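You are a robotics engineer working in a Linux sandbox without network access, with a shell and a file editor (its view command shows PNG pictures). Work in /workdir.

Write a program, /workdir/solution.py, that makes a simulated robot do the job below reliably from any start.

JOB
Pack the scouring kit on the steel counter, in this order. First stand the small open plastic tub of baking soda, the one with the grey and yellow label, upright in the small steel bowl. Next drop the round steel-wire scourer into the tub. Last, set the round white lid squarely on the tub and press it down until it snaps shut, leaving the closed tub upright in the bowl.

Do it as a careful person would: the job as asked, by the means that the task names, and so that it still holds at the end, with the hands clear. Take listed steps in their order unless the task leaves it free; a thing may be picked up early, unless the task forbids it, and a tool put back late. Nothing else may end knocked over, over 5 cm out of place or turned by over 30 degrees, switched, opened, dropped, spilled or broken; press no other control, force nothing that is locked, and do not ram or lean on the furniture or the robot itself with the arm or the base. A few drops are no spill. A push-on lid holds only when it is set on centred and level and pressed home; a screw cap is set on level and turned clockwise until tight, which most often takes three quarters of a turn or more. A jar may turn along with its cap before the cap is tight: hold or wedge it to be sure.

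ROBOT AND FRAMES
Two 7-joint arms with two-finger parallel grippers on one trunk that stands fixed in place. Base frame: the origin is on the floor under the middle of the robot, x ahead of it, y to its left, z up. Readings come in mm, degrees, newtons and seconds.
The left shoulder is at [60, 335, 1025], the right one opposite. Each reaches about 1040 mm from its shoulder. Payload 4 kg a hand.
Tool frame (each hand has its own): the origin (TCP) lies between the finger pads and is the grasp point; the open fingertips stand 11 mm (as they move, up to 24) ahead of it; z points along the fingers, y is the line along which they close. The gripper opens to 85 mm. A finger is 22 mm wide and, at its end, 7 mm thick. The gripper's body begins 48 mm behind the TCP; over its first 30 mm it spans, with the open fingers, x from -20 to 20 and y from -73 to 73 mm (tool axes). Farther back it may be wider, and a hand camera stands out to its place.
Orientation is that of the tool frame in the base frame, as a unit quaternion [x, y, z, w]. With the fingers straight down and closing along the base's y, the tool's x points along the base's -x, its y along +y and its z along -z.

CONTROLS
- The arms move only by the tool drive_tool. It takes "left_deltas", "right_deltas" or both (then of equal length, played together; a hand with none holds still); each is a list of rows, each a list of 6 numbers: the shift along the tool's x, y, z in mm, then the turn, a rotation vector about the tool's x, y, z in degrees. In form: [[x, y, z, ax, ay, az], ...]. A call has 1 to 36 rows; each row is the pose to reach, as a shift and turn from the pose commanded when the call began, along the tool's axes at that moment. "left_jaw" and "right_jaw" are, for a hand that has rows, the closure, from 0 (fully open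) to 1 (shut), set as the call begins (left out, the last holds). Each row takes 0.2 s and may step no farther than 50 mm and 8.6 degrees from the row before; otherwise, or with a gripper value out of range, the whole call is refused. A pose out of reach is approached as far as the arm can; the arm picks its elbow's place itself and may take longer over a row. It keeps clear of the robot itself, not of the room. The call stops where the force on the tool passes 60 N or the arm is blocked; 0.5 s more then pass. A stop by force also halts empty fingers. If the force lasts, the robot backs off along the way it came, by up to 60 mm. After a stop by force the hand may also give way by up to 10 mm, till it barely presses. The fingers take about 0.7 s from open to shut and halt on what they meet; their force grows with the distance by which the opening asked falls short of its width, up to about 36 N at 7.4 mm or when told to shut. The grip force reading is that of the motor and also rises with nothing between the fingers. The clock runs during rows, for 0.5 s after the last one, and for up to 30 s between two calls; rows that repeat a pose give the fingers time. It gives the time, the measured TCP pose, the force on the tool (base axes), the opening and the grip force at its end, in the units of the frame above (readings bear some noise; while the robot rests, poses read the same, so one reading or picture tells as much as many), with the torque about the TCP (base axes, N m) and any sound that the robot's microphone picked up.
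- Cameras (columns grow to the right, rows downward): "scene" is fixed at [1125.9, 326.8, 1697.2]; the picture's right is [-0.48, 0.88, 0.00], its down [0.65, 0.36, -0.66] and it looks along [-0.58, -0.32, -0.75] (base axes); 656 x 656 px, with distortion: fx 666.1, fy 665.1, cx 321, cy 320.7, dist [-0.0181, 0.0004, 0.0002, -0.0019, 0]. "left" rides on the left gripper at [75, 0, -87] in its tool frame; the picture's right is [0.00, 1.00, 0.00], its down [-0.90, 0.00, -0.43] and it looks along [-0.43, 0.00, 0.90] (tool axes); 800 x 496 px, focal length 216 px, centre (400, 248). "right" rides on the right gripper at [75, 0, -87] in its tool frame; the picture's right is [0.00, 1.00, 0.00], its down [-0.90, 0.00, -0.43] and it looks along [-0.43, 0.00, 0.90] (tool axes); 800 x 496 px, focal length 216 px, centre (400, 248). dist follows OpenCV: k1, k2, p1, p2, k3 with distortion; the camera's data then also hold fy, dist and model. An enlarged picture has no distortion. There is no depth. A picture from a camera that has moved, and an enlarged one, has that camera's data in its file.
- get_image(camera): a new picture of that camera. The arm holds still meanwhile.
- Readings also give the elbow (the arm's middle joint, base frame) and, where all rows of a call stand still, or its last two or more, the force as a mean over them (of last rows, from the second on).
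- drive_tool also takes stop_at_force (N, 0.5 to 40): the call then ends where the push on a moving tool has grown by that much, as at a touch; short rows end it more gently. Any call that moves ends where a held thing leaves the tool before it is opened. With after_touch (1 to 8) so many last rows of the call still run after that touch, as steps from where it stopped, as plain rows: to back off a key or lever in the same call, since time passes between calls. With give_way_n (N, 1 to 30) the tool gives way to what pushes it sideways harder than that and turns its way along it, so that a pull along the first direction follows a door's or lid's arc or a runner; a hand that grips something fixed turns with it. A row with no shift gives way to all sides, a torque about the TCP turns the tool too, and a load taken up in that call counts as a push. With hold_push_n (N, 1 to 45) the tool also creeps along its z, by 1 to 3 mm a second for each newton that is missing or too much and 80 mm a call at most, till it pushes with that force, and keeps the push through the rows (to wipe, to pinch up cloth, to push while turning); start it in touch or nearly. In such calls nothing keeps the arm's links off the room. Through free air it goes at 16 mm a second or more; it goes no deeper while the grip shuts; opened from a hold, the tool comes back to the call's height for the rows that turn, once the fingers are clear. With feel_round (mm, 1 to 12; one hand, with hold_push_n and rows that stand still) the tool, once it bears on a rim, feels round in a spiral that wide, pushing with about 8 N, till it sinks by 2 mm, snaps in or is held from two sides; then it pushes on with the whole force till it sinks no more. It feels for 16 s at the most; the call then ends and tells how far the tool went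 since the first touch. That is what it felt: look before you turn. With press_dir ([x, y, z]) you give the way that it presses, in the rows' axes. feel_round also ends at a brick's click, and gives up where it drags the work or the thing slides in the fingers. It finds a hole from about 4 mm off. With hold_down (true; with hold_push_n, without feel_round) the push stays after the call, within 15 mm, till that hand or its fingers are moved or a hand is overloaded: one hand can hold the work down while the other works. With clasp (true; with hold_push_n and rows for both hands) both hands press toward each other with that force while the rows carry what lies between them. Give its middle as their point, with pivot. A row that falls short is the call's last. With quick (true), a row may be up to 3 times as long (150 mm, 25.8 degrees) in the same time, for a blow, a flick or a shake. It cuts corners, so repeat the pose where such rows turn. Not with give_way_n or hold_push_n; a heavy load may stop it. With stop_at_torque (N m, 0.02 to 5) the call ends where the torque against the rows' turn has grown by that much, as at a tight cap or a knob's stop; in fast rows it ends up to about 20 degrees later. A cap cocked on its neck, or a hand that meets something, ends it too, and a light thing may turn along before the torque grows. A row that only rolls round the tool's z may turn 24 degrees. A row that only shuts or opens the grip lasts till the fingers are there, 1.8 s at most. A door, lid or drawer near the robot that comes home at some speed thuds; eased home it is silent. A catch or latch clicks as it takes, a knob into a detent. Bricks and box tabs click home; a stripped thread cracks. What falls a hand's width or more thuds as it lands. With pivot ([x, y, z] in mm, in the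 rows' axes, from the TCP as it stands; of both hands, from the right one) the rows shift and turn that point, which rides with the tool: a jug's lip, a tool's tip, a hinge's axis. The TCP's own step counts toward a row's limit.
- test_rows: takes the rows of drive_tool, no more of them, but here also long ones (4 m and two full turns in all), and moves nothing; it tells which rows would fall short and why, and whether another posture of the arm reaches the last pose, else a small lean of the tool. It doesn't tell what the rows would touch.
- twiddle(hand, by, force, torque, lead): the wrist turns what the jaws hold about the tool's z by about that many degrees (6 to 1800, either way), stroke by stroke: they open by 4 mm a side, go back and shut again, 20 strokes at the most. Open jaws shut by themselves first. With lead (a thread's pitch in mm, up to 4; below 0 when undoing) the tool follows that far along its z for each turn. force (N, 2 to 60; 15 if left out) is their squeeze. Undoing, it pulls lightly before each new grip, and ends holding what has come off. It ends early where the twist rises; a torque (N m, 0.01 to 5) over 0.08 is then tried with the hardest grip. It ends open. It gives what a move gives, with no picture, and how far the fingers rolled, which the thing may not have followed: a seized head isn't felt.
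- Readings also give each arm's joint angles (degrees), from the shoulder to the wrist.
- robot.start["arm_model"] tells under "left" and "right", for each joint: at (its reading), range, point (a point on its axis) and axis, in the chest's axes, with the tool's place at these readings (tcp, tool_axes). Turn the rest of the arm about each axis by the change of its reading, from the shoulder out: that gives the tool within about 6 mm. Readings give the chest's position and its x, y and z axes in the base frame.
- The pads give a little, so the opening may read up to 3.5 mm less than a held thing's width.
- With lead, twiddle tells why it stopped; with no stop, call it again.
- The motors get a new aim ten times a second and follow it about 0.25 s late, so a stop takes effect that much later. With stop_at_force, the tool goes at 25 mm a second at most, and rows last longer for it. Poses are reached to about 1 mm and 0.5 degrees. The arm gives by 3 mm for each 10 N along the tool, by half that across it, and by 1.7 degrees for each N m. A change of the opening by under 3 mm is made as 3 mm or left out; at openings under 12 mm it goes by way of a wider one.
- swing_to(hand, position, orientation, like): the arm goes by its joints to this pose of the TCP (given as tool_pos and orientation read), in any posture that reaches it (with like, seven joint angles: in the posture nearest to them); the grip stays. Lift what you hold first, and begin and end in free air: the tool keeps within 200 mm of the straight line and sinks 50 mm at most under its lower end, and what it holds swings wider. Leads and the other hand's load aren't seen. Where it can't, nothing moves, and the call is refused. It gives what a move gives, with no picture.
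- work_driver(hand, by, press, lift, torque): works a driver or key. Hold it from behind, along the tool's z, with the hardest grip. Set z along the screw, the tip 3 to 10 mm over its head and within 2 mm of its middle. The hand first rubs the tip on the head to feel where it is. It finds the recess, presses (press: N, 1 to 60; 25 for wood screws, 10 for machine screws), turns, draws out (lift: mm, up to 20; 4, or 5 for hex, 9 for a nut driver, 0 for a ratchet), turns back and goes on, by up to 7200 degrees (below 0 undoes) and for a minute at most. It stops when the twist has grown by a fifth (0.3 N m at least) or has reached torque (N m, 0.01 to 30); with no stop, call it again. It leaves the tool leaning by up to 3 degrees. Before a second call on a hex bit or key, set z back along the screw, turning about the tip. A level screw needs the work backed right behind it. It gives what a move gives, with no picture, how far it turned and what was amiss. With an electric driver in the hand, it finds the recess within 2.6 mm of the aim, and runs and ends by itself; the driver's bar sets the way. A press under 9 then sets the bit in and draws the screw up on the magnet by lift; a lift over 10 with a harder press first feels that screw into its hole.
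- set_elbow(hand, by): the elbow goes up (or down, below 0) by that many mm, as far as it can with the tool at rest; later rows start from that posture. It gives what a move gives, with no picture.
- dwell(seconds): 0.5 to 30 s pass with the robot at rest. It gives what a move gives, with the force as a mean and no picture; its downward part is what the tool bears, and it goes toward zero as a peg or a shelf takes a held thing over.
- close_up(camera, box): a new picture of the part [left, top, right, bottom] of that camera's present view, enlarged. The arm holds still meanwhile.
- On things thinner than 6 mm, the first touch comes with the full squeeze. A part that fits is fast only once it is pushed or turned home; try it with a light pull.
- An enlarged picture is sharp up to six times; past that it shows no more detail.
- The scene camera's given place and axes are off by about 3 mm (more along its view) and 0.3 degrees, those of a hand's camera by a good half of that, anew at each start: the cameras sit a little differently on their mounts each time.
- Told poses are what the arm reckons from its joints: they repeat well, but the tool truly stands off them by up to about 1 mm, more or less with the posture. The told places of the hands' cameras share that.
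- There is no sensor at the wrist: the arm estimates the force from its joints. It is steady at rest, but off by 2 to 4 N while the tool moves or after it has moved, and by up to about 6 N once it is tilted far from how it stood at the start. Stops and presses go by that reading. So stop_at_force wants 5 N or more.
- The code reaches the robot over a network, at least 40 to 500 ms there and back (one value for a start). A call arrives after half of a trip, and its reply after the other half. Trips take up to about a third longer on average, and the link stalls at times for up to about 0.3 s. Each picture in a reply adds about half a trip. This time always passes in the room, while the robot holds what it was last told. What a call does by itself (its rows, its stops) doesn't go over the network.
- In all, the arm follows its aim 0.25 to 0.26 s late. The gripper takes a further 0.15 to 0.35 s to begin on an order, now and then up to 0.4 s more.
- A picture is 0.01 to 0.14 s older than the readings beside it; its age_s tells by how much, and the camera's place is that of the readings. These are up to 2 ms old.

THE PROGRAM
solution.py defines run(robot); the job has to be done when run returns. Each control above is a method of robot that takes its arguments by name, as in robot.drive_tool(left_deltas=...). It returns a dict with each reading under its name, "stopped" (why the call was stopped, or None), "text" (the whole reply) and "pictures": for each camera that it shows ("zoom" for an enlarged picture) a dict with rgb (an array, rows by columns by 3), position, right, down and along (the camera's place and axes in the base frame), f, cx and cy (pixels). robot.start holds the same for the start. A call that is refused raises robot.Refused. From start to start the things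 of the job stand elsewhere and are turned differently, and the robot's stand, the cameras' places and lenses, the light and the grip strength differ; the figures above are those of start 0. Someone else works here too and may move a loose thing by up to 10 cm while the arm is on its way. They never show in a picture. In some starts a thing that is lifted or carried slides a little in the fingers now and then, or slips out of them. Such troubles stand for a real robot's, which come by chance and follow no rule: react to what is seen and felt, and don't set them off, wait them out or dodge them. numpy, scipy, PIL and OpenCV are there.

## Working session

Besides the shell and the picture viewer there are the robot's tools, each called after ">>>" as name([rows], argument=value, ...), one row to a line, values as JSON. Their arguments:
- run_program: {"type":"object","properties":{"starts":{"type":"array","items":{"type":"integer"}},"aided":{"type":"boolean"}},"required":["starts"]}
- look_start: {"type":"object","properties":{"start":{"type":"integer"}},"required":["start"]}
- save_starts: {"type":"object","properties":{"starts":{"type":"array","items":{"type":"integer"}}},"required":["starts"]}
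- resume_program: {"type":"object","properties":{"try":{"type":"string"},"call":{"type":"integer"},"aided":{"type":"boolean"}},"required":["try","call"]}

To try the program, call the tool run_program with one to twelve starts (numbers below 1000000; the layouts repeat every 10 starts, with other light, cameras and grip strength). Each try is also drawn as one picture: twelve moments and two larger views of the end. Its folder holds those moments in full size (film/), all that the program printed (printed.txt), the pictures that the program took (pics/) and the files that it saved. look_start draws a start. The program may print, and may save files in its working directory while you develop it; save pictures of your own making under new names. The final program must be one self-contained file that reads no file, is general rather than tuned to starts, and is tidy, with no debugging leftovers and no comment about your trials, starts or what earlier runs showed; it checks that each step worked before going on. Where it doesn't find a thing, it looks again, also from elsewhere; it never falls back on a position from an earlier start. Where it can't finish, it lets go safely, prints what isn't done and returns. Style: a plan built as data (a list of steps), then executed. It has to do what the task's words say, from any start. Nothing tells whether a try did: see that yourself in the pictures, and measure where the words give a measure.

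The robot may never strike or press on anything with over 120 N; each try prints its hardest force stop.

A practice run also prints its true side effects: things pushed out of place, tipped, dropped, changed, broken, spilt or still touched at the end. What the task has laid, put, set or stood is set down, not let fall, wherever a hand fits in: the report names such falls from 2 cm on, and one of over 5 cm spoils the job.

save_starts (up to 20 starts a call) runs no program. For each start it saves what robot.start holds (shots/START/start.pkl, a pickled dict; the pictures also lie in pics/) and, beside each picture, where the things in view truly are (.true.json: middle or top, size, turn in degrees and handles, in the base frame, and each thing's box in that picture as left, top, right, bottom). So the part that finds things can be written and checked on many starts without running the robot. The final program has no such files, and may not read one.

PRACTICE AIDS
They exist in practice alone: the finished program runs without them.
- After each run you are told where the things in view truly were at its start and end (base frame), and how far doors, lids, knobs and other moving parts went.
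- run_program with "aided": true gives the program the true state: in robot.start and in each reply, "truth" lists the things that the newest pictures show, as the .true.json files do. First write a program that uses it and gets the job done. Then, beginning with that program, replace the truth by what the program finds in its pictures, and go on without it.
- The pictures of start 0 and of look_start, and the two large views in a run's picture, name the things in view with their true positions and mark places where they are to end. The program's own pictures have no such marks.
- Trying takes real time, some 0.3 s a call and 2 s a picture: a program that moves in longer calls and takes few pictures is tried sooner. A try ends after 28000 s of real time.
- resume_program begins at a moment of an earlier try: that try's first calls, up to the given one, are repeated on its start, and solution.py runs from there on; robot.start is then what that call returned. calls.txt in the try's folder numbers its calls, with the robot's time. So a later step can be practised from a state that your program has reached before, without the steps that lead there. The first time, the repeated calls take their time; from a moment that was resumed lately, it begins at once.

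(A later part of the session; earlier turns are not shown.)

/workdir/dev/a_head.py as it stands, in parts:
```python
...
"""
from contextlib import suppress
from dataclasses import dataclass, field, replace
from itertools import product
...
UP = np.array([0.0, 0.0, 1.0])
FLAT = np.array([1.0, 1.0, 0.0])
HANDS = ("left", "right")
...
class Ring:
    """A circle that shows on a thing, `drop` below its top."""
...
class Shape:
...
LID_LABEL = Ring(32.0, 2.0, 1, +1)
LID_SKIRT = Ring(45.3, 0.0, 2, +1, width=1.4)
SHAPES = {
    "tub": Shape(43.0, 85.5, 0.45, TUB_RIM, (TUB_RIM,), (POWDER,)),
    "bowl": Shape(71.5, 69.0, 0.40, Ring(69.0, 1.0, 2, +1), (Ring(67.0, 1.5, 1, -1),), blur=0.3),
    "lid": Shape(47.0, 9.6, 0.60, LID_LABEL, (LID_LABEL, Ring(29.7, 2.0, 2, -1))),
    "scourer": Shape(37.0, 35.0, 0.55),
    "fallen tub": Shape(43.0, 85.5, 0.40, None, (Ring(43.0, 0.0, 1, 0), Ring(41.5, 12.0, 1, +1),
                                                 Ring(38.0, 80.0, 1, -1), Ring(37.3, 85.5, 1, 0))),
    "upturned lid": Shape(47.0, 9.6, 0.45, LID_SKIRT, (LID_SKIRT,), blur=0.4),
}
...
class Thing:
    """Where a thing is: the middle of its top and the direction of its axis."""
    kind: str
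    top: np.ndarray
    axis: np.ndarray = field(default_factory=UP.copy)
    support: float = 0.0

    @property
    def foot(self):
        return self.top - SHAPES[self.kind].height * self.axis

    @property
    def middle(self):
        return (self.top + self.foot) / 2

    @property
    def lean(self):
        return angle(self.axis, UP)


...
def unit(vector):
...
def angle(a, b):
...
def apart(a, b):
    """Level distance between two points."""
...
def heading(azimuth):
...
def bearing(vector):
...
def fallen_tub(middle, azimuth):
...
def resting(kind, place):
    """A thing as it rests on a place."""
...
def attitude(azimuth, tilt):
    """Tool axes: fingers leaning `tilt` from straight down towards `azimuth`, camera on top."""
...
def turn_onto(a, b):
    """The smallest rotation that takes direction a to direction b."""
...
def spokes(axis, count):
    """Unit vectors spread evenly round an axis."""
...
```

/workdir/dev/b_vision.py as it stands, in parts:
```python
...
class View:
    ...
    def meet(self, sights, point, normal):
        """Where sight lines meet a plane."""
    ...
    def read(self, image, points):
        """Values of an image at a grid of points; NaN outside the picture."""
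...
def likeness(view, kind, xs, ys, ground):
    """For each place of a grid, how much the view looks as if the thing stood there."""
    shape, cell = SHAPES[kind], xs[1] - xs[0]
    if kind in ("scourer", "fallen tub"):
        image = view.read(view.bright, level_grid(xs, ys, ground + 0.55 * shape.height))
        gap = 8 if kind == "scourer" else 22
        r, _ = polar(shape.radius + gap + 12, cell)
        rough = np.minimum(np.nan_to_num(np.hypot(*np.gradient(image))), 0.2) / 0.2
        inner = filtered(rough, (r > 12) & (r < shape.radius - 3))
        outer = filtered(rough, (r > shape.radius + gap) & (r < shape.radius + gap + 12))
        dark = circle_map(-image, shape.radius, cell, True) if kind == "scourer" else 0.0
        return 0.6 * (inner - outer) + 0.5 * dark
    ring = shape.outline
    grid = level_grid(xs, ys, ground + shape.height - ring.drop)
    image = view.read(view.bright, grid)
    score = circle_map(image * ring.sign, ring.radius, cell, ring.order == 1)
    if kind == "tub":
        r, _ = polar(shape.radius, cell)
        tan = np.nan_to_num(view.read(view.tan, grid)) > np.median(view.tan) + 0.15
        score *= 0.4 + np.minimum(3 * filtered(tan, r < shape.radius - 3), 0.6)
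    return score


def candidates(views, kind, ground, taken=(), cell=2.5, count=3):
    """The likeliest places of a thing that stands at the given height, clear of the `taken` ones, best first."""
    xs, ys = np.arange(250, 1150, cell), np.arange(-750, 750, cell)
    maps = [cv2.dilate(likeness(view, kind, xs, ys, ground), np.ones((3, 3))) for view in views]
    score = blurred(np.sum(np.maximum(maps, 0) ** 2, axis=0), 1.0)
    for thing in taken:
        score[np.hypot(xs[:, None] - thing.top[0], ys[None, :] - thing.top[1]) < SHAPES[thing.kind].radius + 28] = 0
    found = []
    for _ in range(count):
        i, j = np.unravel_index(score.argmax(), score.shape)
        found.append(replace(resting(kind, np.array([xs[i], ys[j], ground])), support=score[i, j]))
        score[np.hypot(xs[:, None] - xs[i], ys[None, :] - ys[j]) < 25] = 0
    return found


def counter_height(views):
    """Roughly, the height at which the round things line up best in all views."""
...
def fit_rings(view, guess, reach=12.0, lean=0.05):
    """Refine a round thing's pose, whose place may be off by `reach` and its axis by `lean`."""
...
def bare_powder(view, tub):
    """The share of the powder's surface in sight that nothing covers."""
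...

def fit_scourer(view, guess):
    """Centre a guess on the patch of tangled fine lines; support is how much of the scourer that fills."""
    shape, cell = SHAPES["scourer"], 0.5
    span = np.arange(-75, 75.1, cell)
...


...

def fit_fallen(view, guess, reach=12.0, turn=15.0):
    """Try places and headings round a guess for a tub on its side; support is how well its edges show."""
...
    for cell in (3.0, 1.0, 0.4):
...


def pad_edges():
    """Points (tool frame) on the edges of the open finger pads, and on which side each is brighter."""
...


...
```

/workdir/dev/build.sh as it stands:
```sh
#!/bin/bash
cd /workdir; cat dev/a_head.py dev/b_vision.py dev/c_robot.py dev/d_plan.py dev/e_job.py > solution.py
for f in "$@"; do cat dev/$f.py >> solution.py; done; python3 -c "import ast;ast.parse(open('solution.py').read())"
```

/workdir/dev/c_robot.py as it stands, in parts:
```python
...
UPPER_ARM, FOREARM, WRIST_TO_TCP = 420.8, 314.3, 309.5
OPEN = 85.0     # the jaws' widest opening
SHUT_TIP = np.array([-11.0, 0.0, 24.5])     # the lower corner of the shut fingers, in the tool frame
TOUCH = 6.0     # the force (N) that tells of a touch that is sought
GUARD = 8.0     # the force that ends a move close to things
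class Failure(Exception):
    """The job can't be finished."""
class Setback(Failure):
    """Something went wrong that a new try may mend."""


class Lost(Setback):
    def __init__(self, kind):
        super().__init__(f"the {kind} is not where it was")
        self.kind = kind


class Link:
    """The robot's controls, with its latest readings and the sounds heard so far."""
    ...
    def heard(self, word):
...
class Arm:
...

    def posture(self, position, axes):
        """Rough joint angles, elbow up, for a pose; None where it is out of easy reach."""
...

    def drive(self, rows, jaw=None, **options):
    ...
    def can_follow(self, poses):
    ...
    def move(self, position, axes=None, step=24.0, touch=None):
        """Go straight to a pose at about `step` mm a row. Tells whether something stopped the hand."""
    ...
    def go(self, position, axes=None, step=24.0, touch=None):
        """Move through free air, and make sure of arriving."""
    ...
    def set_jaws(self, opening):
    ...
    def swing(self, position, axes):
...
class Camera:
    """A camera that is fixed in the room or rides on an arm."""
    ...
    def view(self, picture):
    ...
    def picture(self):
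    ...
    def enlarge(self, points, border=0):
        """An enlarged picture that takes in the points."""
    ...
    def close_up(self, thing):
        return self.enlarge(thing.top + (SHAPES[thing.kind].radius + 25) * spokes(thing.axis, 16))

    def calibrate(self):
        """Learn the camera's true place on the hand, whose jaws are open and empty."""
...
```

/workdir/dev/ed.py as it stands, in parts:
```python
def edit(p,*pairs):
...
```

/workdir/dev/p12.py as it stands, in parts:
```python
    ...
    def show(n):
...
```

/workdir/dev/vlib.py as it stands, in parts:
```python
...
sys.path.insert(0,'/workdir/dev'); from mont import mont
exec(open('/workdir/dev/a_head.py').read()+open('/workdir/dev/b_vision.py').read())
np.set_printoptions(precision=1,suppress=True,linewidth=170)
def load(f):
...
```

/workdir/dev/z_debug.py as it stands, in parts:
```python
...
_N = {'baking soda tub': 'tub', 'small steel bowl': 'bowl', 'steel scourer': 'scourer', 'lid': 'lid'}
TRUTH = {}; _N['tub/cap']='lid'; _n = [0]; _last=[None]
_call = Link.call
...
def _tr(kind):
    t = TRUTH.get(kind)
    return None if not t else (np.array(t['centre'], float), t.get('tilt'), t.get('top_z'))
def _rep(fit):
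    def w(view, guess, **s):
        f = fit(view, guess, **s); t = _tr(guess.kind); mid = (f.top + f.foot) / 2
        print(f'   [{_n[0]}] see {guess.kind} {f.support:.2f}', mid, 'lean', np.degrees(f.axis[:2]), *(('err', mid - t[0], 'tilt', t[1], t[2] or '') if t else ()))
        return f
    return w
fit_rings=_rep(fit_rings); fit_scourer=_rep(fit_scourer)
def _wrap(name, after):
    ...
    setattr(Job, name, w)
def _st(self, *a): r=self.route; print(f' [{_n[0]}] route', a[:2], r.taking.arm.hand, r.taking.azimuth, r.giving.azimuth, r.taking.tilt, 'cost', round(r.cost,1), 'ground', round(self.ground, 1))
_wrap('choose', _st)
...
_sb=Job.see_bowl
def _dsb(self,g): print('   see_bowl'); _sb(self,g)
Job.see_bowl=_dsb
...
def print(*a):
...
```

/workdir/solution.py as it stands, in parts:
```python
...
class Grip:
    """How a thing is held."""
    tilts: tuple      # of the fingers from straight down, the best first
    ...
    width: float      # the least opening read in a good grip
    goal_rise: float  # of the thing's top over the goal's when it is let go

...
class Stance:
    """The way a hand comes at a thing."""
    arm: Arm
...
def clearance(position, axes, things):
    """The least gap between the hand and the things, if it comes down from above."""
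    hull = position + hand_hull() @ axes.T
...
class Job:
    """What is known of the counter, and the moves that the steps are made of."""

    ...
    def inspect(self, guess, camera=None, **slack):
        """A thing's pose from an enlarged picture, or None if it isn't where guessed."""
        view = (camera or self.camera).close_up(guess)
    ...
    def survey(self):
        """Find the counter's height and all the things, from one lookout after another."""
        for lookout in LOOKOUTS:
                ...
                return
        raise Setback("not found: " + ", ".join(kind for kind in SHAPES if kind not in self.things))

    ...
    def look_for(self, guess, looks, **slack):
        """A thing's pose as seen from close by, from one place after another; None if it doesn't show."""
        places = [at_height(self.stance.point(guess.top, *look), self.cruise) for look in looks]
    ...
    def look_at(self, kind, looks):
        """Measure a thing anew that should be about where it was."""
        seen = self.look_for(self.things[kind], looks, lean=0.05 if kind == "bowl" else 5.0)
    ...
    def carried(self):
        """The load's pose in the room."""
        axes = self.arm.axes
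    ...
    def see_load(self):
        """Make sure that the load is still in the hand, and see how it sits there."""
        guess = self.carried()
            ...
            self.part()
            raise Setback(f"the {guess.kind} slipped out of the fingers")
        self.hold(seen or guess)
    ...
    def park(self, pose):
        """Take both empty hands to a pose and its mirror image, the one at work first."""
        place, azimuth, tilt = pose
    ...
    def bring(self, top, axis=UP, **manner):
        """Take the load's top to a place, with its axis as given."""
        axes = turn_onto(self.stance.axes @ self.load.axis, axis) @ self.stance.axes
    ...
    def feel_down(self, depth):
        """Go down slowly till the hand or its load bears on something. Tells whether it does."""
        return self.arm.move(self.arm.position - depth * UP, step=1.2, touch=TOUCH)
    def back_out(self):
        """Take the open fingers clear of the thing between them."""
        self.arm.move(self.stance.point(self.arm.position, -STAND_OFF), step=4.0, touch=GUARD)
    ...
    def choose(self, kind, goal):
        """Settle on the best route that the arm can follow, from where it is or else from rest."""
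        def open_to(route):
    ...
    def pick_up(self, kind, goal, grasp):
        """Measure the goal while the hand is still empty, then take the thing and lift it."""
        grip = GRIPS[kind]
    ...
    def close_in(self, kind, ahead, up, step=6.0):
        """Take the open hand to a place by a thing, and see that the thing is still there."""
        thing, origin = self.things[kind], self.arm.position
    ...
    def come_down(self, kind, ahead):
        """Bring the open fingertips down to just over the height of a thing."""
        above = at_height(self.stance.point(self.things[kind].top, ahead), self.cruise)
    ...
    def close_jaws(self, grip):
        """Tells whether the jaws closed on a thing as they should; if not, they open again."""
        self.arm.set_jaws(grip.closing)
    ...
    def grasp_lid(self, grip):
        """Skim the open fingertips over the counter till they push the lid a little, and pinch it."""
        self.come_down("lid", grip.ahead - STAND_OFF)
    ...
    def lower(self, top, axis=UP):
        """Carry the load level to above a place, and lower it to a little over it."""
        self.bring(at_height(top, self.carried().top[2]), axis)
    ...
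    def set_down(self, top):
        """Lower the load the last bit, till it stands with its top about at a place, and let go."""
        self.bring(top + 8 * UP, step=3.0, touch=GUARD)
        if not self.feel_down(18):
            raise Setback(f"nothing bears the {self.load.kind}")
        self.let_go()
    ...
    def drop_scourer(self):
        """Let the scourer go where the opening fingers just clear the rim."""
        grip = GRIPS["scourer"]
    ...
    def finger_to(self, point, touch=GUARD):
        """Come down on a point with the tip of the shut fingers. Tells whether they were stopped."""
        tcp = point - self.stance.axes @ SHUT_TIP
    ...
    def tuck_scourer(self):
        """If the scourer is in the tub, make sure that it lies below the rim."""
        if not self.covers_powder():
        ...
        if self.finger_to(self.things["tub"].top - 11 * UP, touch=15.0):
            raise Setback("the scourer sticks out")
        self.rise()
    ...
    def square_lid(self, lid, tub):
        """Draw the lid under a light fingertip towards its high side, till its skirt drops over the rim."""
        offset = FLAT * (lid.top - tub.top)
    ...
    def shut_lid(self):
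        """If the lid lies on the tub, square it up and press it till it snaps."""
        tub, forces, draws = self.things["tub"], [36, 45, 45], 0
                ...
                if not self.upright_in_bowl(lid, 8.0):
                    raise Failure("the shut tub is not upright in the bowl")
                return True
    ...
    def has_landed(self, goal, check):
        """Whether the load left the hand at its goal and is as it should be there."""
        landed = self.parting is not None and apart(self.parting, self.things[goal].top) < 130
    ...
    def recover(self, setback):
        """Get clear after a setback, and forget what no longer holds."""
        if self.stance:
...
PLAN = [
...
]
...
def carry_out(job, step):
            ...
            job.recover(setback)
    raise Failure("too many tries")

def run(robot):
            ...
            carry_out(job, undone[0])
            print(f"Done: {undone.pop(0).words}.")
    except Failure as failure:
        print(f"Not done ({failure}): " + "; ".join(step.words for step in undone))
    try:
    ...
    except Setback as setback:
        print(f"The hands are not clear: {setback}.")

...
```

```bash
cd /workdir; mkdir -p dev/old; cp dev/[a-e]_*.py dev/z_debug.py dev/old/; cat > dev/d_plan.py <<'E'


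# --------------------------------------------------------------------------- grips and routes

@dataclass(frozen=True)
class Grip:
    """How a thing is held."""
    tilts: tuple             # of the fingers from straight down, the best first
    ahead: float             # of the TCP, from the middle of the thing's top
    up: float
    closing: float = 0.0     # the opening asked for
    width: float = 0.0       # the least opening read in a good grip
    goal_rise: float = 0.0   # of the thing's top over the goal's when it is let go
    reach: float = 1040.0    # how far out from the shoulder the arm can lift it


# The lid is wider than the jaws: their tips pinch it short of its widest point.
LID_PINCH = Grip((60,), -25, 7.5, closing=77, width=83, goal_rise=10.5)
GRIPS = {
    # The tub's neck is wider than the jaws too, so they slide on from the side, below it.
    "tub": Grip((50, 54, 58), -7.5, -24, closing=74, width=81, goal_rise=22.5, reach=900),
    "scourer": Grip((42, 50, 58, 30, 65), -4, -4, closing=52, width=45, goal_rise=31),
    "lid": LID_PINCH,
    "upturned lid": LID_PINCH,
    "fallen tub": Grip((12, 24, 36, 48), 0, -28, closing=74, width=79, reach=900),
}
FINGERTIP = Grip((25, 32, 40, 48, 56), -5, 26)      # the wrist gives least when the fingers press along their length
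SIDE_LOOKS = ((-115, 0), (-70, 70), (-70, -70))     # (ahead, across) from which a thing shows past shut fingers
LOOKS = ((-75, 0), *SIDE_LOOKS)
CRUISE = 165.0      # height of the TCP over the counter on the way between things
STAND_OFF = 25.0    # how far behind their grip the fingers pass the tub's neck or the lid
EASE_OFF = 70.0     # how far the hand backs away from a thing that leans on it


@dataclass(frozen=True)
class Stance:
    """The way a hand comes at a thing."""
    arm: Arm
    azimuth: float
    tilt: float
    roll: float = 0.0

    @property
    def axes(self):
        return attitude(self.azimuth, self.tilt) @ Rotation.from_euler("z", self.roll, degrees=True).as_matrix()

    def pad_reach(self, direction):
        """How far the open fingertips reach past the TCP in a direction."""
        return 11 * abs(direction @ self.axes)[::2].sum()

    def point(self, origin, ahead=0.0, across=0.0, up=0.0):
        return origin + ahead * heading(self.azimuth) + across * heading(self.azimuth - 90) + up * UP

    def reaches(self, *positions):
        return all(self.arm.posture(position, self.axes) for position in positions)

    def across(self, tub):
        """This stance rolled so that the jaws close across a fallen tub, the camera on the side of its mouth."""
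        return replace(self, roll=bearing(tub.axis @ attitude(self.azimuth, self.tilt)))

    def astride(self, tub, back=0.0):
        """The TCP's place with the pads just past the fallen tub's widest part, or so far back from there."""
        inward = np.cross(tub.axis, self.axes[:, 1])
        place = tub.top + GRIPS[tub.kind].up * tub.axis + (8 - self.pad_reach(inward)) * inward
        return place - back * self.axes[:, 2]


@dataclass(frozen=True)
class Route:
    """How one hand takes a thing, and how it lets it go."""
    cost: float
    taking: Stance
    giving: Stance
    poses: list       # that the hand passes through


def at_height(point, z):
    return np.append(point[:2], z)


def hand_hull():
    """Points (tool frame) on the outside of the open hand, its wrist and its camera."""
    even = [(11, 49.5, 12), (11, 51.5, -15), (14, 62.5, -32), (20, 73, -48), (20, 73, -78), (20, 30, -48)]
    even += [(x, y, z) for z in (-100, -150, -200, -250) for x, y in ((0, 46), (33, 33), (46, 0))]
    points = even + [(-x, y, z) for x, y, z in even]
    points += [(-40, 20, -70), (-54, 22, -85), (-54, 22, -122), (95, 22, -83), (95, 22, -110)]
    return np.array(points + [(x, -y, z) for x, y, z in points], float)


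HULL = hand_hull()


def clearance(position, axes, things):
    """The least gap between the hand and the things, if it comes down from above."""
    hull = position + HULL @ axes.T
    return min((np.maximum(np.linalg.norm((hull - thing.top)[:, :2], axis=1) - SHAPES[thing.kind].radius,
                           hull[:, 2] - thing.top[2]).min() for thing in things), default=np.inf)


def awkwardness(stance, places, others):
    """What speaks against a stance: the hand close to other things, the arm stretched or folded."""
    axes = stance.axes
    gap = min(clearance(place, axes, others) for place in places)
    stretch = np.linalg.norm(places[0] - WRIST_TO_TCP * axes[:, 2] - stance.arm.shoulder)
    return (max(25 - gap, 0) / 8) ** 2 + (max(stretch - 670, 430 - stretch, 0) / 50) ** 2


class Planner:
    """Works out the routes that seem in reach. `twist` turns them a little, for a new try."""

    def __init__(self, arms, things, ground, twist):
        self.arms, self.things, self.ground = arms, things, ground
        self.azimuths = np.arange(-101.25, 102, 22.5) + twist

    def aloft(self, point):
        return at_height(point, self.ground + CRUISE)

    def all_but(self, *names):
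        return [thing for name, thing in self.things.items() if name not in names]

    def visits(self, arm, tilt, grip, top, others):
        """Routes down to a thing whose top is at `top`, and up again."""
        natural = bearing(top - arm.shoulder)
        for azimuth in self.azimuths[abs(self.azimuths - natural) < 75]:
            stance = Stance(arm, azimuth, tilt)
            tcp = stance.point(top, grip.ahead, up=grip.up)
            behind = stance.point(tcp, -STAND_OFF)
            look, *side_looks = (self.aloft(stance.point(top, *look)) for look in LOOKS)
            places = [look, self.aloft(behind), behind, stance.point(tcp, 8), self.aloft(tcp)]
            blind = [not stance.reaches(place) for place in side_looks]
            if stance.reaches(*places) and not all(blind):
                cost = ((azimuth - natural) / 35) ** 2 + abs(natural) / 90 + 0.3 * sum(blind)
                cost += awkwardness(stance, (tcp, behind), others)
                yield Route(cost, stance, stance, [(place, stance.axes) for place in places])

    def carrying(self, name, goal):
        grip = GRIPS[name]
        start, end = self.things[name].top, self.things[goal].top + grip.goal_rise * UP
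        for arm, (rank, tilt) in product(self.arms, enumerate(grip.tilts)):
            for first, last in product(self.visits(arm, tilt, grip, start, self.all_but(name)),
                                       self.visits(arm, tilt, grip, end, self.all_but(name, "bowl", "tub"))):
                cost = first.cost + last.cost + 0.5 * rank + ((first.taking.azimuth - last.giving.azimuth) / 70) ** 2
                yield Route(cost, first.taking, last.giving, last.poses[:1] + first.poses + last.poses[::-1])

    def pressing(self, top):
        for arm, (rank, tilt) in product(self.arms, enumerate(FINGERTIP.tilts)):
            for route in self.visits(arm, tilt, FINGERTIP, top, []):
                yield replace(route, cost=route.cost + 1.5 * rank)

    def turning_lid(self):
        """Rolled nearly over, the hand holds an upturned lid steeply with its label on the upper side."""
        lid = self.things["lid"]
        for arm, roll in product(self.arms, (160, -160)):
            for route in self.visits(arm, LID_PINCH.tilts[0], LID_PINCH, lid.top, self.all_but("lid")):
                giving = replace(route.taking, roll=roll)
                yield replace(route, giving=giving, poses=route.poses + self.easing(giving, lid))

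    def raising_tub(self):
        """The hand that lets a tub go is never quite level, so the tub may still lean, but not enough to fall."""
        tub, others = self.things["tub"], self.all_but("tub")
        for arm, azimuth, tilt in product(self.arms, range(-180, 180, 20), GRIPS[tub.kind].tilts):
            taking = Stance(arm, azimuth, tilt).across(tub)
            axes, tcp = taking.axes, taking.astride(tub)
            slant, lowest = angle(-axes[:, 2], tub.axis), tcp[2] + (HULL @ axes[2]).min()
            places = [self.aloft(taking.point(tub.top, *LOOKS[0])), taking.astride(tub, 70), tcp, self.aloft(tcp)]
            if not (58 < slant < 108 and lowest > self.ground + 5 and taking.reaches(*places)):
                continue
            effort = awkwardness(taking, [tcp], others) + ((slant - 68) / 20) ** 2 + (axes[2, 1] / 0.4) ** 2
            for route in self.visits(arm, min(slant, 74), GRIPS["tub"], tub.middle + 45 * UP, others):
                turn = np.degrees(Rotation.from_matrix(axes.T @ route.giving.axes).magnitude())
                poses = [(place, axes) for place in places] + self.easing(route.giving, tub)
                yield Route(effort + route.cost + (turn / 130) ** 4, taking, route.giving, poses)

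    def easing(self, stance, thing):
        """The poses in which a thing is stood on its edge and left."""
        low = at_height(thing.middle, self.ground + 60)
        return [(place, stance.axes) for place in (self.aloft(low), low, stance.point(low, -EASE_OFF))]
E
cat > dev/e_job.py <<'E'


# --------------------------------------------------------------------------- the job

# Place, azimuth and tilt of the left hand; the right one mirrors them.
LOOKOUTS = (((400, 280, 1160), 0, 38), ((560, 430, 1150), -10, 35), ((520, 170, 1220), 10, 35))
REST = ((330, 440, 1200), 0, 25)
NAMES = ("tub", "bowl", "lid", "scourer")
OVERTURNED = {"tub": "fallen tub", "lid": "upturned lid"}     # how a thing may lie that has slipped out of the hand


class Job:
    """What is known of the counter, and the moves that the steps are made of."""

    def __init__(self, robot):
        self.link = Link(robot)
        self.arms = [Arm(self.link, hand) for hand in HANDS]
        self.cameras = {arm.hand: Camera(self.link, arm.hand, arm) for arm in self.arms}
        self.cameras["scene"] = Camera(self.link, "scene")
        self.ground = None     # height of the counter
        self.things = {}       # by name, the things whose places are known, but for the load
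        self.route = None      # of the hand at work
        self.stance = None     # the route's stance that it is in
        self.load = None       # the thing in that hand, in the tool frame
        self.source = None     # where it was taken from
        self.parting = None    # where the hand parted with it
        self.misses = 0        # setbacks that call for another route

    @property
    def arm(self):
        return self.stance.arm

    @property
    def camera(self):
        return self.cameras[self.arm.hand]

    @property
    def planner(self):
        return Planner(self.arms, self.things, self.ground, 11.25 * (self.misses % 2))

    def aloft(self, point, extra=0.0):
        return at_height(point, self.ground + CRUISE + extra)

    # ---- seeing

    def inspect(self, guess, camera=None, **slack):
        """A thing's pose from an enlarged picture, or None if it isn't where guessed."""
        found = fit(guess.kind)((camera or self.camera).close_up(guess), guess, **slack)
        believed = found.support >= SHAPES[guess.kind].enough and abs(found.top[2] - guess.top[2]) < 25
        return found if believed else None

    def search(self, kind, views, taken=()):
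        """Look for a kind of thing all over the counter; None if it doesn't show."""
        for guess in candidates(views, kind, self.ground, taken):
            near, far = sorted((self.cameras[hand] for hand in HANDS), key=lambda c: apart(c.whole.eye, guess.top))
            for camera in (near, self.cameras["scene"], far):
                found = self.inspect(guess, camera)
                if found:
                    return found
        return None

    def pictures(self):
        return [camera.picture() for camera in self.cameras.values()]

    def overview(self, lookout):
        self.park(lookout)
        return self.pictures()

    def survey(self):
        """Find the counter's height and all the things, from one lookout after another."""
        for lookout in LOOKOUTS:
            views = self.overview(lookout)
            for hand in HANDS:
                self.cameras[hand].calibrate()
            if not self.things:
                self.ground = counter_height(views)
            for name in NAMES:
                found = self.things.get(name) or self.search(name, views)
                if found:
                    self.things[name] = found
                feet = [thing.foot[2] for thing in self.things.values() if thing.kind != "scourer"]
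                self.ground = float(np.median(feet or self.ground))
            if len(self.things) == len(NAMES):
                return
        raise Setback("not found: " + ", ".join(name for name in NAMES if name not in self.things))

    def find(self, name):
        """A thing's pose. If it isn't known, it is looked for from one lookout after another."""
        for lookout in LOOKOUTS:
            if name not in self.things:
                views = self.overview(lookout)
                found = self.search(name, views)
                if not found and name in OVERTURNED:
                    found = self.search(OVERTURNED[name], views, self.things.values())
                if found:
                    self.things[name] = found
        if name not in self.things:
            raise Failure(f"the {name} is nowhere to be seen")
        return self.things[name]

    def look_for(self, guess, looks, **slack):
        """A thing's pose as seen from close by, from one place after another; None if it doesn't show."""
        places = [self.aloft(self.stance.point(guess.top, *look)) for look in looks]
        for place in filter(self.stance.reaches, places):
            self.arm.go(place, self.stance.axes)
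            seen = self.inspect(guess, **slack)
            if seen:
                return seen
        return None

    def look_at(self, name, looks):
        """Measure a thing anew that should be about where it was."""
        seen = self.look_for(self.things[name], looks, lean=0.05 if name == "bowl" else 5.0)
        if not seen:
            raise Lost(f"the {name} is not where it was", name)
        self.things[name] = seen
        return seen

    def see_bowl(self):
        """Make sure that the bowl, with all in it, is still under the hand that hides most of it."""
        bowl = self.things["bowl"]
        for camera in sorted(self.cameras.values(), key=lambda camera: camera is not self.camera):
            seen = fit_rings(camera.close_up(bowl), bowl, reach=8.0)
            if seen.support > 0.28 and apart(seen.top, bowl.top) < (8 if camera is self.camera else 14):
                return
        raise Lost("the bowl is not where it was", "bowl", "tub")

    def carried(self):
        """The load's pose in the room."""
        axes = self.arm.axes
        return replace(self.load, top=self.arm.position + axes @ self.load.top, axis=axes @ self.load.axis)

    def hold(self, thing):
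        axes = self.arm.axes
        self.load = replace(thing, top=(thing.top - self.arm.position) @ axes, axis=thing.axis @ axes)

    def part(self):
        self.load, self.parting = None, self.arm.position

    def see_load(self):
        """Make sure that the load is still in the hand, and see how it sits there."""
        guess = self.carried()
        seen = self.inspect(guess, lean=8.0)
        held = seen and apart(seen.top, guess.top) < 25 if guess.kind == "scourer" else self.arm.grips_firmly
        if not held:
            self.part()
            raise Lost(f"the {guess.kind} slipped out of the fingers")
        self.hold(seen or guess)

    # ---- moving

    def rise(self, extra=0.0):
        aim = self.aloft(self.arm.position, extra)
        if self.arm.position[2] < aim[2] - 2:
            self.arm.move(aim, step=14.0)

    def park(self, pose):
        """Take both empty hands to a pose and its mirror image, the one at work first."""
        place, azimuth, tilt = pose
        if self.stance:
            self.rise(50)
        for arm in sorted(self.arms, key=lambda arm: arm.position[2]):
            position = np.array(place, float) * [1, arm.outward, 1]
            if np.linalg.norm(arm.position - position) > 10:
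                arm.swing(position, attitude(azimuth * arm.outward, tilt))
        self.stance = None

    def choose(self, routes):
        """Settle on the best route that the arm can follow, from where it is or else from rest."""
        def open_to(route):
            return route.taking.arm.can_follow(route.poses)

        routes = sorted(routes, key=lambda route: route.cost)
        if not routes:
            raise Setback("no hand reaches there")
        best = routes[0]
        if not (self.stance and self.arm is best.taking.arm and open_to(best)):
            self.park(REST)
            best = next(filter(open_to, routes[:25]), best)
        self.route, self.stance = best, best.giving

    def bring(self, top, axis=UP, **manner):
        """Take the load's top to a place, with its axis as given."""
        axes = turn_onto(self.stance.axes @ self.load.axis, axis) @ self.stance.axes
        self.arm.go(top - axes @ self.load.top, axes, **manner)

    def feel_down(self, depth):
        """Go down slowly till the hand or its load bears on something. Tells whether it does."""
        return self.arm.move(self.arm.position - depth * UP, step=1.2, touch=TOUCH)

    def back_out(self, distance=STAND_OFF):
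        """Take the open fingers clear of the thing between them."""
        self.arm.move(self.stance.point(self.arm.position, -distance), step=4.0, touch=GUARD)
        self.rise()

    # ---- picking up

    def close_in(self, name, place, step=6.0):
        """Take the open hand to a place by a thing, and see that the thing is still there."""
        thing, origin = self.things[name], self.arm.position
        stopped = self.arm.move(place, self.stance.axes, step, GUARD)
        seen = not stopped and self.inspect(thing, lean=5.0)
        if not seen or apart(seen.top, thing.top) > 10:
            self.arm.move(origin, step=step)
            raise Lost(f"the {name} is not where it was", name)
        self.things[name] = seen

    def beside(self, name, ahead, up):
        return self.stance.point(self.things[name].top, ahead, up=up)

    def come_down(self, name, ahead):
        """Bring the open fingertips down to just over the height of a thing."""
        place = self.beside(name, ahead, self.stance.pad_reach(UP) + 8)
        self.arm.go(self.aloft(place), self.stance.axes)
        self.close_in(name, place)

    def close_jaws(self, grip):
        """Tells whether the jaws closed on a thing as they should; if not, they open again."""
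        self.arm.set_jaws(grip.closing)
        gripped = self.arm.width >= grip.width
        if not gripped:
            self.arm.set_jaws(OPEN)
        return gripped

    def grasp_tub(self, grip):
        self.come_down("tub", grip.ahead - STAND_OFF)
        self.close_in("tub", self.beside("tub", grip.ahead - STAND_OFF, grip.up))
        self.close_in("tub", self.beside("tub", grip.ahead, grip.up), step=2.0)
        self.arm.move(self.beside("tub", grip.ahead, grip.up), step=1.0)
        return self.close_jaws(grip)

    def grasp_fallen_tub(self, grip):
        for back in (70, 40):
            self.stance = self.stance.across(self.things["tub"])
            self.close_in("tub", self.stance.astride(self.things["tub"], back))
        self.arm.move(self.stance.astride(self.things["tub"]), step=2.0, touch=GUARD)
        return self.close_jaws(grip)

    def grasp_scourer(self, grip):
        self.come_down("scourer", grip.ahead)
        self.close_in("scourer", self.beside("scourer", grip.ahead, grip.up))
        return self.close_jaws(grip)

    def grasp_lid(self, grip):
        """Skim the open fingertips over the counter till they push the lid a little, and pinch it."""
        self.come_down("lid", grip.ahead - STAND_OFF)
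        self.close_in("lid", self.beside("lid", grip.ahead - STAND_OFF, grip.up), step=3.0)
        for push in (5, 13):
            self.arm.go(self.beside("lid", grip.ahead + push, grip.up), self.stance.axes, step=2.0)
            if self.close_jaws(grip):
                return True
        return False

    def take(self, name, grasp):
        """Grip a thing, and draw it back along the counter till it can be lifted straight up."""
        self.stance = self.route.taking
        kind = self.look_at(name, LOOKS).kind
        grip = GRIPS[kind]
        gripped = grasp(self, grip)
        thing = self.things.pop(name)
        if not gripped:
            self.back_out()
            raise Setback(f"the {name} was not gripped")
        if kind != "fallen tub":
            thing = replace(thing, top=self.stance.point(self.arm.position, -grip.ahead, up=-grip.up))
        shift = next((shift for shift in np.outer(range(0, -81, -10), heading(self.stance.azimuth))
                      if apart(self.arm.position + shift, self.arm.shoulder) < grip.reach
                      and apart(thing.middle + shift, self.things["bowl"].top) > 122), np.zeros(3))
        if shift.any():
            self.arm.move(self.arm.position + shift + UP, step=3.0, touch=2 * GUARD)
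        self.source = replace(thing, top=thing.top + shift)

    def pick_up(self, name, goal, grasp):
        """Measure the goal while the hand is still empty, then take the thing and lift it."""
        self.choose(self.planner.carrying(name, goal))
        self.arm.set_jaws(OPEN)
        self.look_at(goal, LOOKS)
        self.take(name, grasp)
        self.hold(self.source)
        self.arm.go(self.aloft(self.arm.position), step=14.0)
        self.see_load()
        self.stance = self.route.giving

    def set_upright(self, name, routes, grasp):
        """Take an overturned thing, turn it, stand it on its edge, and ease it down as the hand backs away."""
        self.choose(routes(self.planner))
        self.arm.set_jaws(OPEN)
        self.take(name, grasp)
        if not self.arm.move(self.aloft(self.arm.position), step=14.0):
            self.stance = self.route.giving
            self.arm.move(self.aloft(self.source.middle), self.stance.axes)
        if self.arm.grips_firmly:
            self.arm.move(at_height(self.arm.position, self.ground + 45), step=2.0, touch=TOUCH)
        self.arm.set_jaws(OPEN)
        self.back_out(EASE_OFF)

    # ---- delivering

    def lower(self, top, axis=UP):
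        """Carry the load level to above a place, and lower it to a little over it."""
        self.bring(at_height(top, self.carried().top[2]), axis)
        self.see_load()
        self.bring(top + 14 * axis, axis, step=6.0, touch=GUARD)
        self.see_load()

    def set_down(self, top):
        """Lower the load the last bit, till it stands with its top about at a place, and let go."""
        self.bring(top + 8 * UP, step=3.0, touch=GUARD)
        if not self.feel_down(18):
            raise Setback(f"nothing bears the {self.load.kind}")
        self.let_go()

    def put_back(self):
        if self.load:
            self.stance = self.route.taking
            self.lower(self.source.top)
            self.set_down(self.source.top)

    def let_go(self):
        thing = self.carried()
        self.arm.set_jaws(OPEN)
        self.part()
        sunk = self.arm.position[2] - thing.top[2] - GRIPS[thing.kind].up
        if thing.kind == "tub" and sunk > 3:
            self.arm.move(self.arm.position - sunk * UP, step=2.0, touch=GUARD)
        self.back_out()

    def seat(self):
        """The tub as it would stand in the middle of the bowl."""
        return Thing("tub", self.things["bowl"].top + GRIPS["tub"].goal_rise * UP)

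    def stand_tub(self):
        self.lower(self.seat().top)
        self.see_bowl()
        self.set_down(self.seat().top)

    def drop_scourer(self):
        """Let the scourer go where the opening fingers just clear the rim."""
        grip = GRIPS["scourer"]
        offset = (self.stance.axes @ self.load.top) @ heading(self.stance.azimuth)
        release = self.beside("tub", -offset, grip.goal_rise + grip.up)
        self.arm.go(self.aloft(release), self.stance.axes)
        self.arm.go(release, step=4.0, touch=GUARD)
        self.see_bowl()
        self.arm.set_jaws(OPEN)
        self.part()
        self.rise()

    def lay_lid(self):
        tub = self.things["tub"]
        place = tub.top + GRIPS["lid"].goal_rise * tub.axis
        self.lower(place, tub.axis)
        self.see_bowl()
        self.bring(place, tub.axis, step=2.0, touch=GUARD)
        self.let_go()

    # ---- checking and finishing

    def finger_to(self, point, touch=GUARD):
        """Come down on a point with the tip of the shut fingers. Tells whether they were stopped."""
        tcp = point - self.stance.axes @ SHUT_TIP
        self.arm.set_jaws(0)
        self.arm.go(self.aloft(tcp), self.stance.axes)
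        return self.arm.move(tcp, step=5.0, touch=touch)

    def upright_in_bowl(self, thing, lean):
        return apart(thing.top, self.look_at("bowl", SIDE_LOOKS).top) < 16 and thing.lean < lean

    def tub_stands(self):
        tub = self.look_for(self.seat(), SIDE_LOOKS, reach=20.0, lean=8.0)
        if tub:
            self.things["tub"] = tub
        return bool(tub) and self.upright_in_bowl(tub, 4.0)

    def covers_powder(self):
        tub = self.look_at("tub", SIDE_LOOKS)
        return bare_powder(self.camera.close_up(tub), tub) < 0.82

    def tuck_scourer(self):
        """If the scourer is in the tub, make sure that it lies below the rim."""
        if not self.covers_powder():
            return False
        if self.finger_to(self.things["tub"].top - 11 * UP, touch=15.0):
            raise Setback("the scourer sticks out")
        self.rise()
        return self.covers_powder()

    def square_lid(self, lid, tub):
        """Draw the lid under a light fingertip towards its high side, till its skirt drops over the rim."""
        offset = FLAT * (lid.top - tub.top)
        way = -unit(offset if np.linalg.norm(offset) > 4 else FLAT * (lid.axis - tub.axis))
        self.finger_to(lid.top + 3 * UP)
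        self.feel_down(9)
        self.arm.move(self.arm.position - UP)
        self.arm.move(self.arm.position + (np.linalg.norm(offset) + 4) * way, step=1.0)

    def press_lid(self, lid, force):
        self.finger_to(self.stance.point(lid.top, -1, up=1.5))
        self.arm.drive(np.zeros((6, 6)), hold_push_n=force, press_dir=(-UP @ self.arm.axes).tolist())

    def shut_lid(self):
        """If the lid lies on the tub, square it up and press it till it snaps."""
        tub, forces, draws = self.things["tub"], [36, 45, 45], 0
        lid = Thing("lid", tub.top + 6 * tub.axis, tub.axis)
        self.choose(self.planner.pressing(lid.top))
        while lid := self.look_for(lid, SIDE_LOOKS, reach=30.0, lean=8.0):
            if self.link.heard("snap"):
                if not self.upright_in_bowl(lid, 8.0):
                    raise Failure("the shut tub is not upright in the bowl")
                return True
            if not forces:
                raise Failure("the lid does not snap shut")
            if angle(lid.axis, tub.axis) > 1.7 and draws < 4:
                self.square_lid(lid, tub)
                draws += 1
            else:
                self.press_lid(lid, forces.pop(0))
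                draws = 0
            self.rise()
        if self.link.heard("snap"):
            raise Failure("the shut tub is not where it was")
        return False

    def has_landed(self, goal, check):
        """Whether the load left the hand at its goal and is as it should be there."""
        landed = self.parting is not None and apart(self.parting, self.things[goal].top) < 130
        if landed:
            self.stance = self.route.giving
            self.arm.set_jaws(OPEN)
            landed = check(self)
        self.parting = None
        return landed

    def recover(self, setback):
        """Get clear after a setback, and forget what no longer holds."""
        if self.stance:
            self.rise()
        try:
            if self.load:
                self.see_load()
        except Lost as slip:
            setback = slip
        for name in setback.names:
            self.things.pop(name, None)
        self.misses += not isinstance(setback, Lost)
        return setback

    def finish(self):
        self.put_back()
        self.park(REST)


# --------------------------------------------------------------------------- the plan

@dataclass(frozen=True)
class Step:
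    words: str
    thing: str
    goal: str
    grasp: callable      # closes the jaws on the thing, and tells whether they hold it
    deliver: callable    # takes it to its goal
    check: callable      # looks, finishes off, and tells whether the step is done


PLAN = [
    Step("stand the tub in the bowl", "tub", "bowl", Job.grasp_tub, Job.stand_tub, Job.tub_stands),
    Step("drop the scourer into the tub", "scourer", "tub", Job.grasp_scourer, Job.drop_scourer, Job.tuck_scourer),
    Step("snap the lid onto the tub", "lid", "tub", Job.grasp_lid, Job.lay_lid, Job.shut_lid),
]
RIGHTINGS = {
    "fallen tub": (Planner.raising_tub, Job.grasp_fallen_tub),
    "upturned lid": (Planner.turning_lid, Job.grasp_lid),
}
TRIES = 12


def carry_out(job, step):
    for _ in range(TRIES):
        try:
            job.put_back()
            job.find("bowl")
            job.find(step.goal)
            if job.has_landed(step.goal, step.check):
                return
            kind = job.find(step.thing).kind
            if kind in RIGHTINGS:
                print(f"Setting the {kind} right.")
                job.set_upright(step.thing, *RIGHTINGS[kind])
            else:
                job.pick_up(step.thing, step.goal, step.grasp)
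                step.deliver(job)
        except Setback as setback:
            print(f"Trying again to {step.words}: {job.recover(setback)}.")
    raise Failure("too many tries")


def run(robot):
    job, undone = Job(robot), list(PLAN)
    try:
        job.survey()
        while undone:
            carry_out(job, undone[0])
            print(f"Done: {undone.pop(0).words}.")
    except Failure as failure:
        print(f"Not done ({failure}): " + "; ".join(step.words for step in undone))
    try:
        job.finish()
    except Setback as setback:
        print(f"The hands are not clear: {setback}.")
E
python3 - <<'E'
import sys; sys.path.insert(0,'dev'); from ed import edit
edit('a_head.py',('Ring(45.3, 0.0, 2','Ring(44.9, 0.0, 2'),('from contextlib import suppress\n',''),('"upturned lid": Shape(47.0, 9.6, 0.45','"upturned lid": Shape(47.0, 9.6, 0.60'),('"fallen tub": Shape(43.0, 85.5, 0.40','"fallen tub": Shape(43.0, 85.5, 0.45'))
edit('b_vision.py',('count=3)','count=4)'),('def fit_scourer(view, guess):','def fit_scourer(view, guess, **_):'),
('''def fit_fallen(view, guess, reach=12.0, turn=15.0):''','''def fit_fallen(view, guess, **_):'''),
('middle, azimuth = guess.middle, bearing(guess.axis)','middle, azimuth, reach, turn = guess.middle, 0.0, 33.0, 180.0'),
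('''def pad_edges():''','''def fit_upturned(view, guess, **_):
    """The faint rim tells its distance poorly, so the lid is taken to lie at the height guessed."""
    lid = fit_rings(view, guess)
    return replace(lid, top=view.meet(lid.top - view.eye, guess.top, UP))


def fit(kind):
    return {"scourer": fit_scourer, "fallen tub": fit_fallen, "upturned lid": fit_upturned}.get(kind, fit_rings)


def pad_edges():'''))
edit('c_robot.py',('''    """Something went wrong that a new try may mend."""


class Lost(Setback):
    def __init__(self, kind):
        super().__init__(f"the {kind} is not where it was")
        self.kind = kind
''','''    """Something went wrong that a new try may mend; the named things have to be found anew."""

    def __init__(self, words, *names):
        super().__init__(words)
        self.names = names


class Lost(Setback):
    """A thing was moved, or slipped: nothing speaks against the route."""
'''),('''    def posture(self''','''    @property
    def grips_firmly(self):
        return self.link.readings[f"{self.hand}_grip_force"] > 8

    def posture(self'''),
('''        return self.enlarge(thing.top + (SHAPES[thing.kind].radius + 25) * spokes(thing.axis, 16))''',
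'''        if thing.kind == "fallen tub":
            return self.enlarge(thing.middle + 95 * spokes(UP, 16))
        return self.enlarge(thing.top + (SHAPES[thing.kind].radius + 25) * spokes(thing.axis, 16))'''))
edit('e_job.py',('''        if kind != "fallen tub":
''','''        if kind in ("tub", "lid") and abs(thing.foot[2] - self.ground) < 5:
            self.ground = float(thing.foot[2])
        if kind != "fallen tub":
'''))
edit('z_debug.py',("TRUTH = {};","_N0=dict(_N)\nTRUTH = {};"),("t = TRUTH.get(kind)","t = TRUTH.get(kind.split()[-1])"),
("fit_scourer=_rep(fit_scourer)","fit_scourer=_rep(fit_scourer); fit_fallen=_rep(fit_fallen)"),
("'lean', np.degrees(f.axis[:2])","'lean', np.degrees(f.axis[:2]) if f.lean<45 else round(bearing(f.axis))"),
("route', a[:2], r.taking.arm.hand, r.taking.azimuth, r.giving.azimuth, r.taking.tilt,","route', r.taking.arm.hand, np.array([r.taking.azimuth, r.taking.tilt, r.taking.roll]), np.array([r.giving.azimuth, r.giving.tilt, r.giving.roll]),"),
("def _dsb(self,g): print('   see_bowl'); _sb(self,g)","def _dsb(self): print('   see_bowl'); _sb(self)"))
E
cat > dev/t17.py <<'E'
exec(''.join(open(f'/workdir/dev/{f}.py').read() for f in 'a_head b_vision c_robot d_plan'.split()))
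import time
np.set_printoptions(precision=0,suppress=True)
class L: readings={'chest position':[0,0,1025]}
arms=[Arm(L,h) for h in HANDS]
LAY=[((787,-154),(851,103),(667,-2),(675,300)),((802,-23),(534,158),(649,-311),(600,334)),((797,-9),(808,171),(540,-329),(539,300)),((654,-219),(810,90),(670,-90),(513,200)),((693,85),(865,295),(824,-186),(685,250)),((620,0),(763,-36),(762,-475),(668,200)),((968,-35),(771,132),(814,-54),(744,300)),((827,-165),(798,170),(741,-327),(624,300)),((712,-172),(762,263),(421,-304),(518,250)),((731,-91),(928,161),(853,-106),(639,250))]
def best(g):
    r=min(g,key=lambda r:r.cost,default=None)
    return r and f"{r.taking.arm.hand[0]}{r.taking.azimuth:.0f}/{r.taking.tilt}>{r.giving.azimuth:.0f}/{r.giving.tilt:.0f} c{r.cost:.1f}"
if __name__=='__main__':
  for lay in LAY:
    th={k:resting(k,np.array([*p,804.])) for k,p in zip(('tub','bowl','scourer','lid'),lay)}
    P=Planner(arms,th,804,0); out=[best(P.carrying('tub','bowl'))]
    th['tub']=Thing('tub',th['bowl'].top+22.5*UP); out.append(best(P.carrying('scourer','tub'))); del th['scourer']
    out+= [best(P.carrying('lid','tub')),best(P.pressing(th['tub'].top+6*UP)),best(P.turning_lid())]; print(out)
  for xy in ((620,0),(700,-100),(780,0),(850,0),(900,-50),(820,200)):
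    t0=time.time()
    print(xy,[best(Planner(arms,{'tub':fallen_tub(np.array([*xy,844.3]),a)},804,0).raising_tub()) for a in range(0,360,45)],round(time.time()-t0))
E
python3 dev/t17.py
```

```text
['r11/50>34/50 c0.6', 'l-34/42>-11/42 c0.6', 'r34/60>34/60 c1.0', 'l-11/32>-11/32 c1.7', 'r56/60>56/60 c0.6']
['r34/50>34/50 c1.0', 'r34/42>34/42 c1.5', 'r11/60>34/60 c4.3', 'l-11/25>-11/25 c0.4', 'l-56/60>-56/60 c2.6']
['l-11/50>-11/50 c0.6', 'l-56/42>-11/42 c1.2', 'r56/60>34/60 c1.1', 'l-11/25>-11/25 c0.1', 'r56/60>56/60 c0.6']
['l-34/50>-11/50 c0.9', 'r34/42>34/42 c0.7', 'r34/60>34/60 c1.1', 'l-11/25>-11/25 c0.3', 'r56/60>56/60 c0.7']
['l-11/50>-11/50 c0.4', 'l-34/50>-11/50 c1.1', 'l-34/60>-11/60 c1.4', 'l-11/25>-11/25 c0.4', 'r34/60>34/60 c0.6']
['l-34/50>-34/50 c0.8', 'r-11/42>11/42 c0.6', 'r34/60>34/60 c0.9', 'r34/25>34/25 c0.3', 'r34/60>34/60 c0.5']
['r11/54>34/54 c1.6', 'l-11/42>-11/42 c0.7', 'l-11/60>-11/60 c0.6', 'l-11/25>-11/25 c0.2', 'l11/60>11/60 c0.4']
['l-34/50>-11/50 c0.6', 'r11/42>34/42 c0.8', 'r56/60>34/60 c1.1', 'l-11/25>-11/25 c0.1', 'r56/60>56/60 c0.6']
['l-34/50>-11/50 c0.6', 'l-56/42>-11/42 c1.2', 'r56/60>34/60 c1.2', 'l-11/25>-11/25 c0.1', 'r56/60>56/60 c0.6']
['l-34/50>-11/50 c0.6', 'l-34/42>-11/42 c1.0', 'r34/60>34/60 c1.6', 'l-11/40>-11/40 c3.4', 'r56/60>56/60 c0.6']
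(620, 0) ['l-100/12>-56/74 c2.2', 'l-100/24>-11/67 c1.9', 'r-40/12>56/74 c1.7', 'r-40/24>56/62 c1.5', 'l-20/24>-56/64 c2.3', 'l40/24>-56/62 c1.5', 'l40/12>-56/74 c1.7', 'r100/24>11/67 c1.9'] 4
(700, -100) ['r80/12>-11/74 c2.4', 'l-60/24>-34/74 c2.0', 'r-40/24>34/71 c1.7', 'r-40/24>34/62 c1.4', 'l-20/24>-56/64 c2.1', 'l0/24>-34/69 c1.6', 'r80/24>11/62 c1.4', 'r80/12>-11/74 c1.7'] 3
(780, 0) ['l-40/24>-34/74 c4.4', 'l-40/24>-11/74 c2.7', 'l-40/24>-11/71 c1.7', 'r0/24>34/69 c1.6', 'l-20/24>-34/64 c2.3', 'l0/24>-34/69 c1.6', 'r40/24>11/71 c1.7', 'r40/24>11/74 c2.7'] 1
(850, 0) [None, 'l-20/36>-11/74 c5.1', 'l-40/36>-11/64 c2.5', 'r0/36>34/62 c2.5', 'r40/36>34/60 c3.0', 'l0/36>-34/62 c2.5', 'r40/36>11/64 c2.5', 'r20/36>11/74 c5.1'] 1
(900, -50) [None, None, None, 'r20/36>34/72 c3.2', None, None, None, None] 1
(820, 200) ['l-40/24>-11/74 c4.0', 'l-40/24>-11/74 c2.4', 'l-40/24>-11/71 c1.4', 'l-20/24>11/64 c1.8', 'l-20/24>-34/64 c2.5', 'l20/24>-11/64 c1.4', 'l20/24>-11/74 c1.7', 'l20/24>-11/74 c3.1'] 1
```

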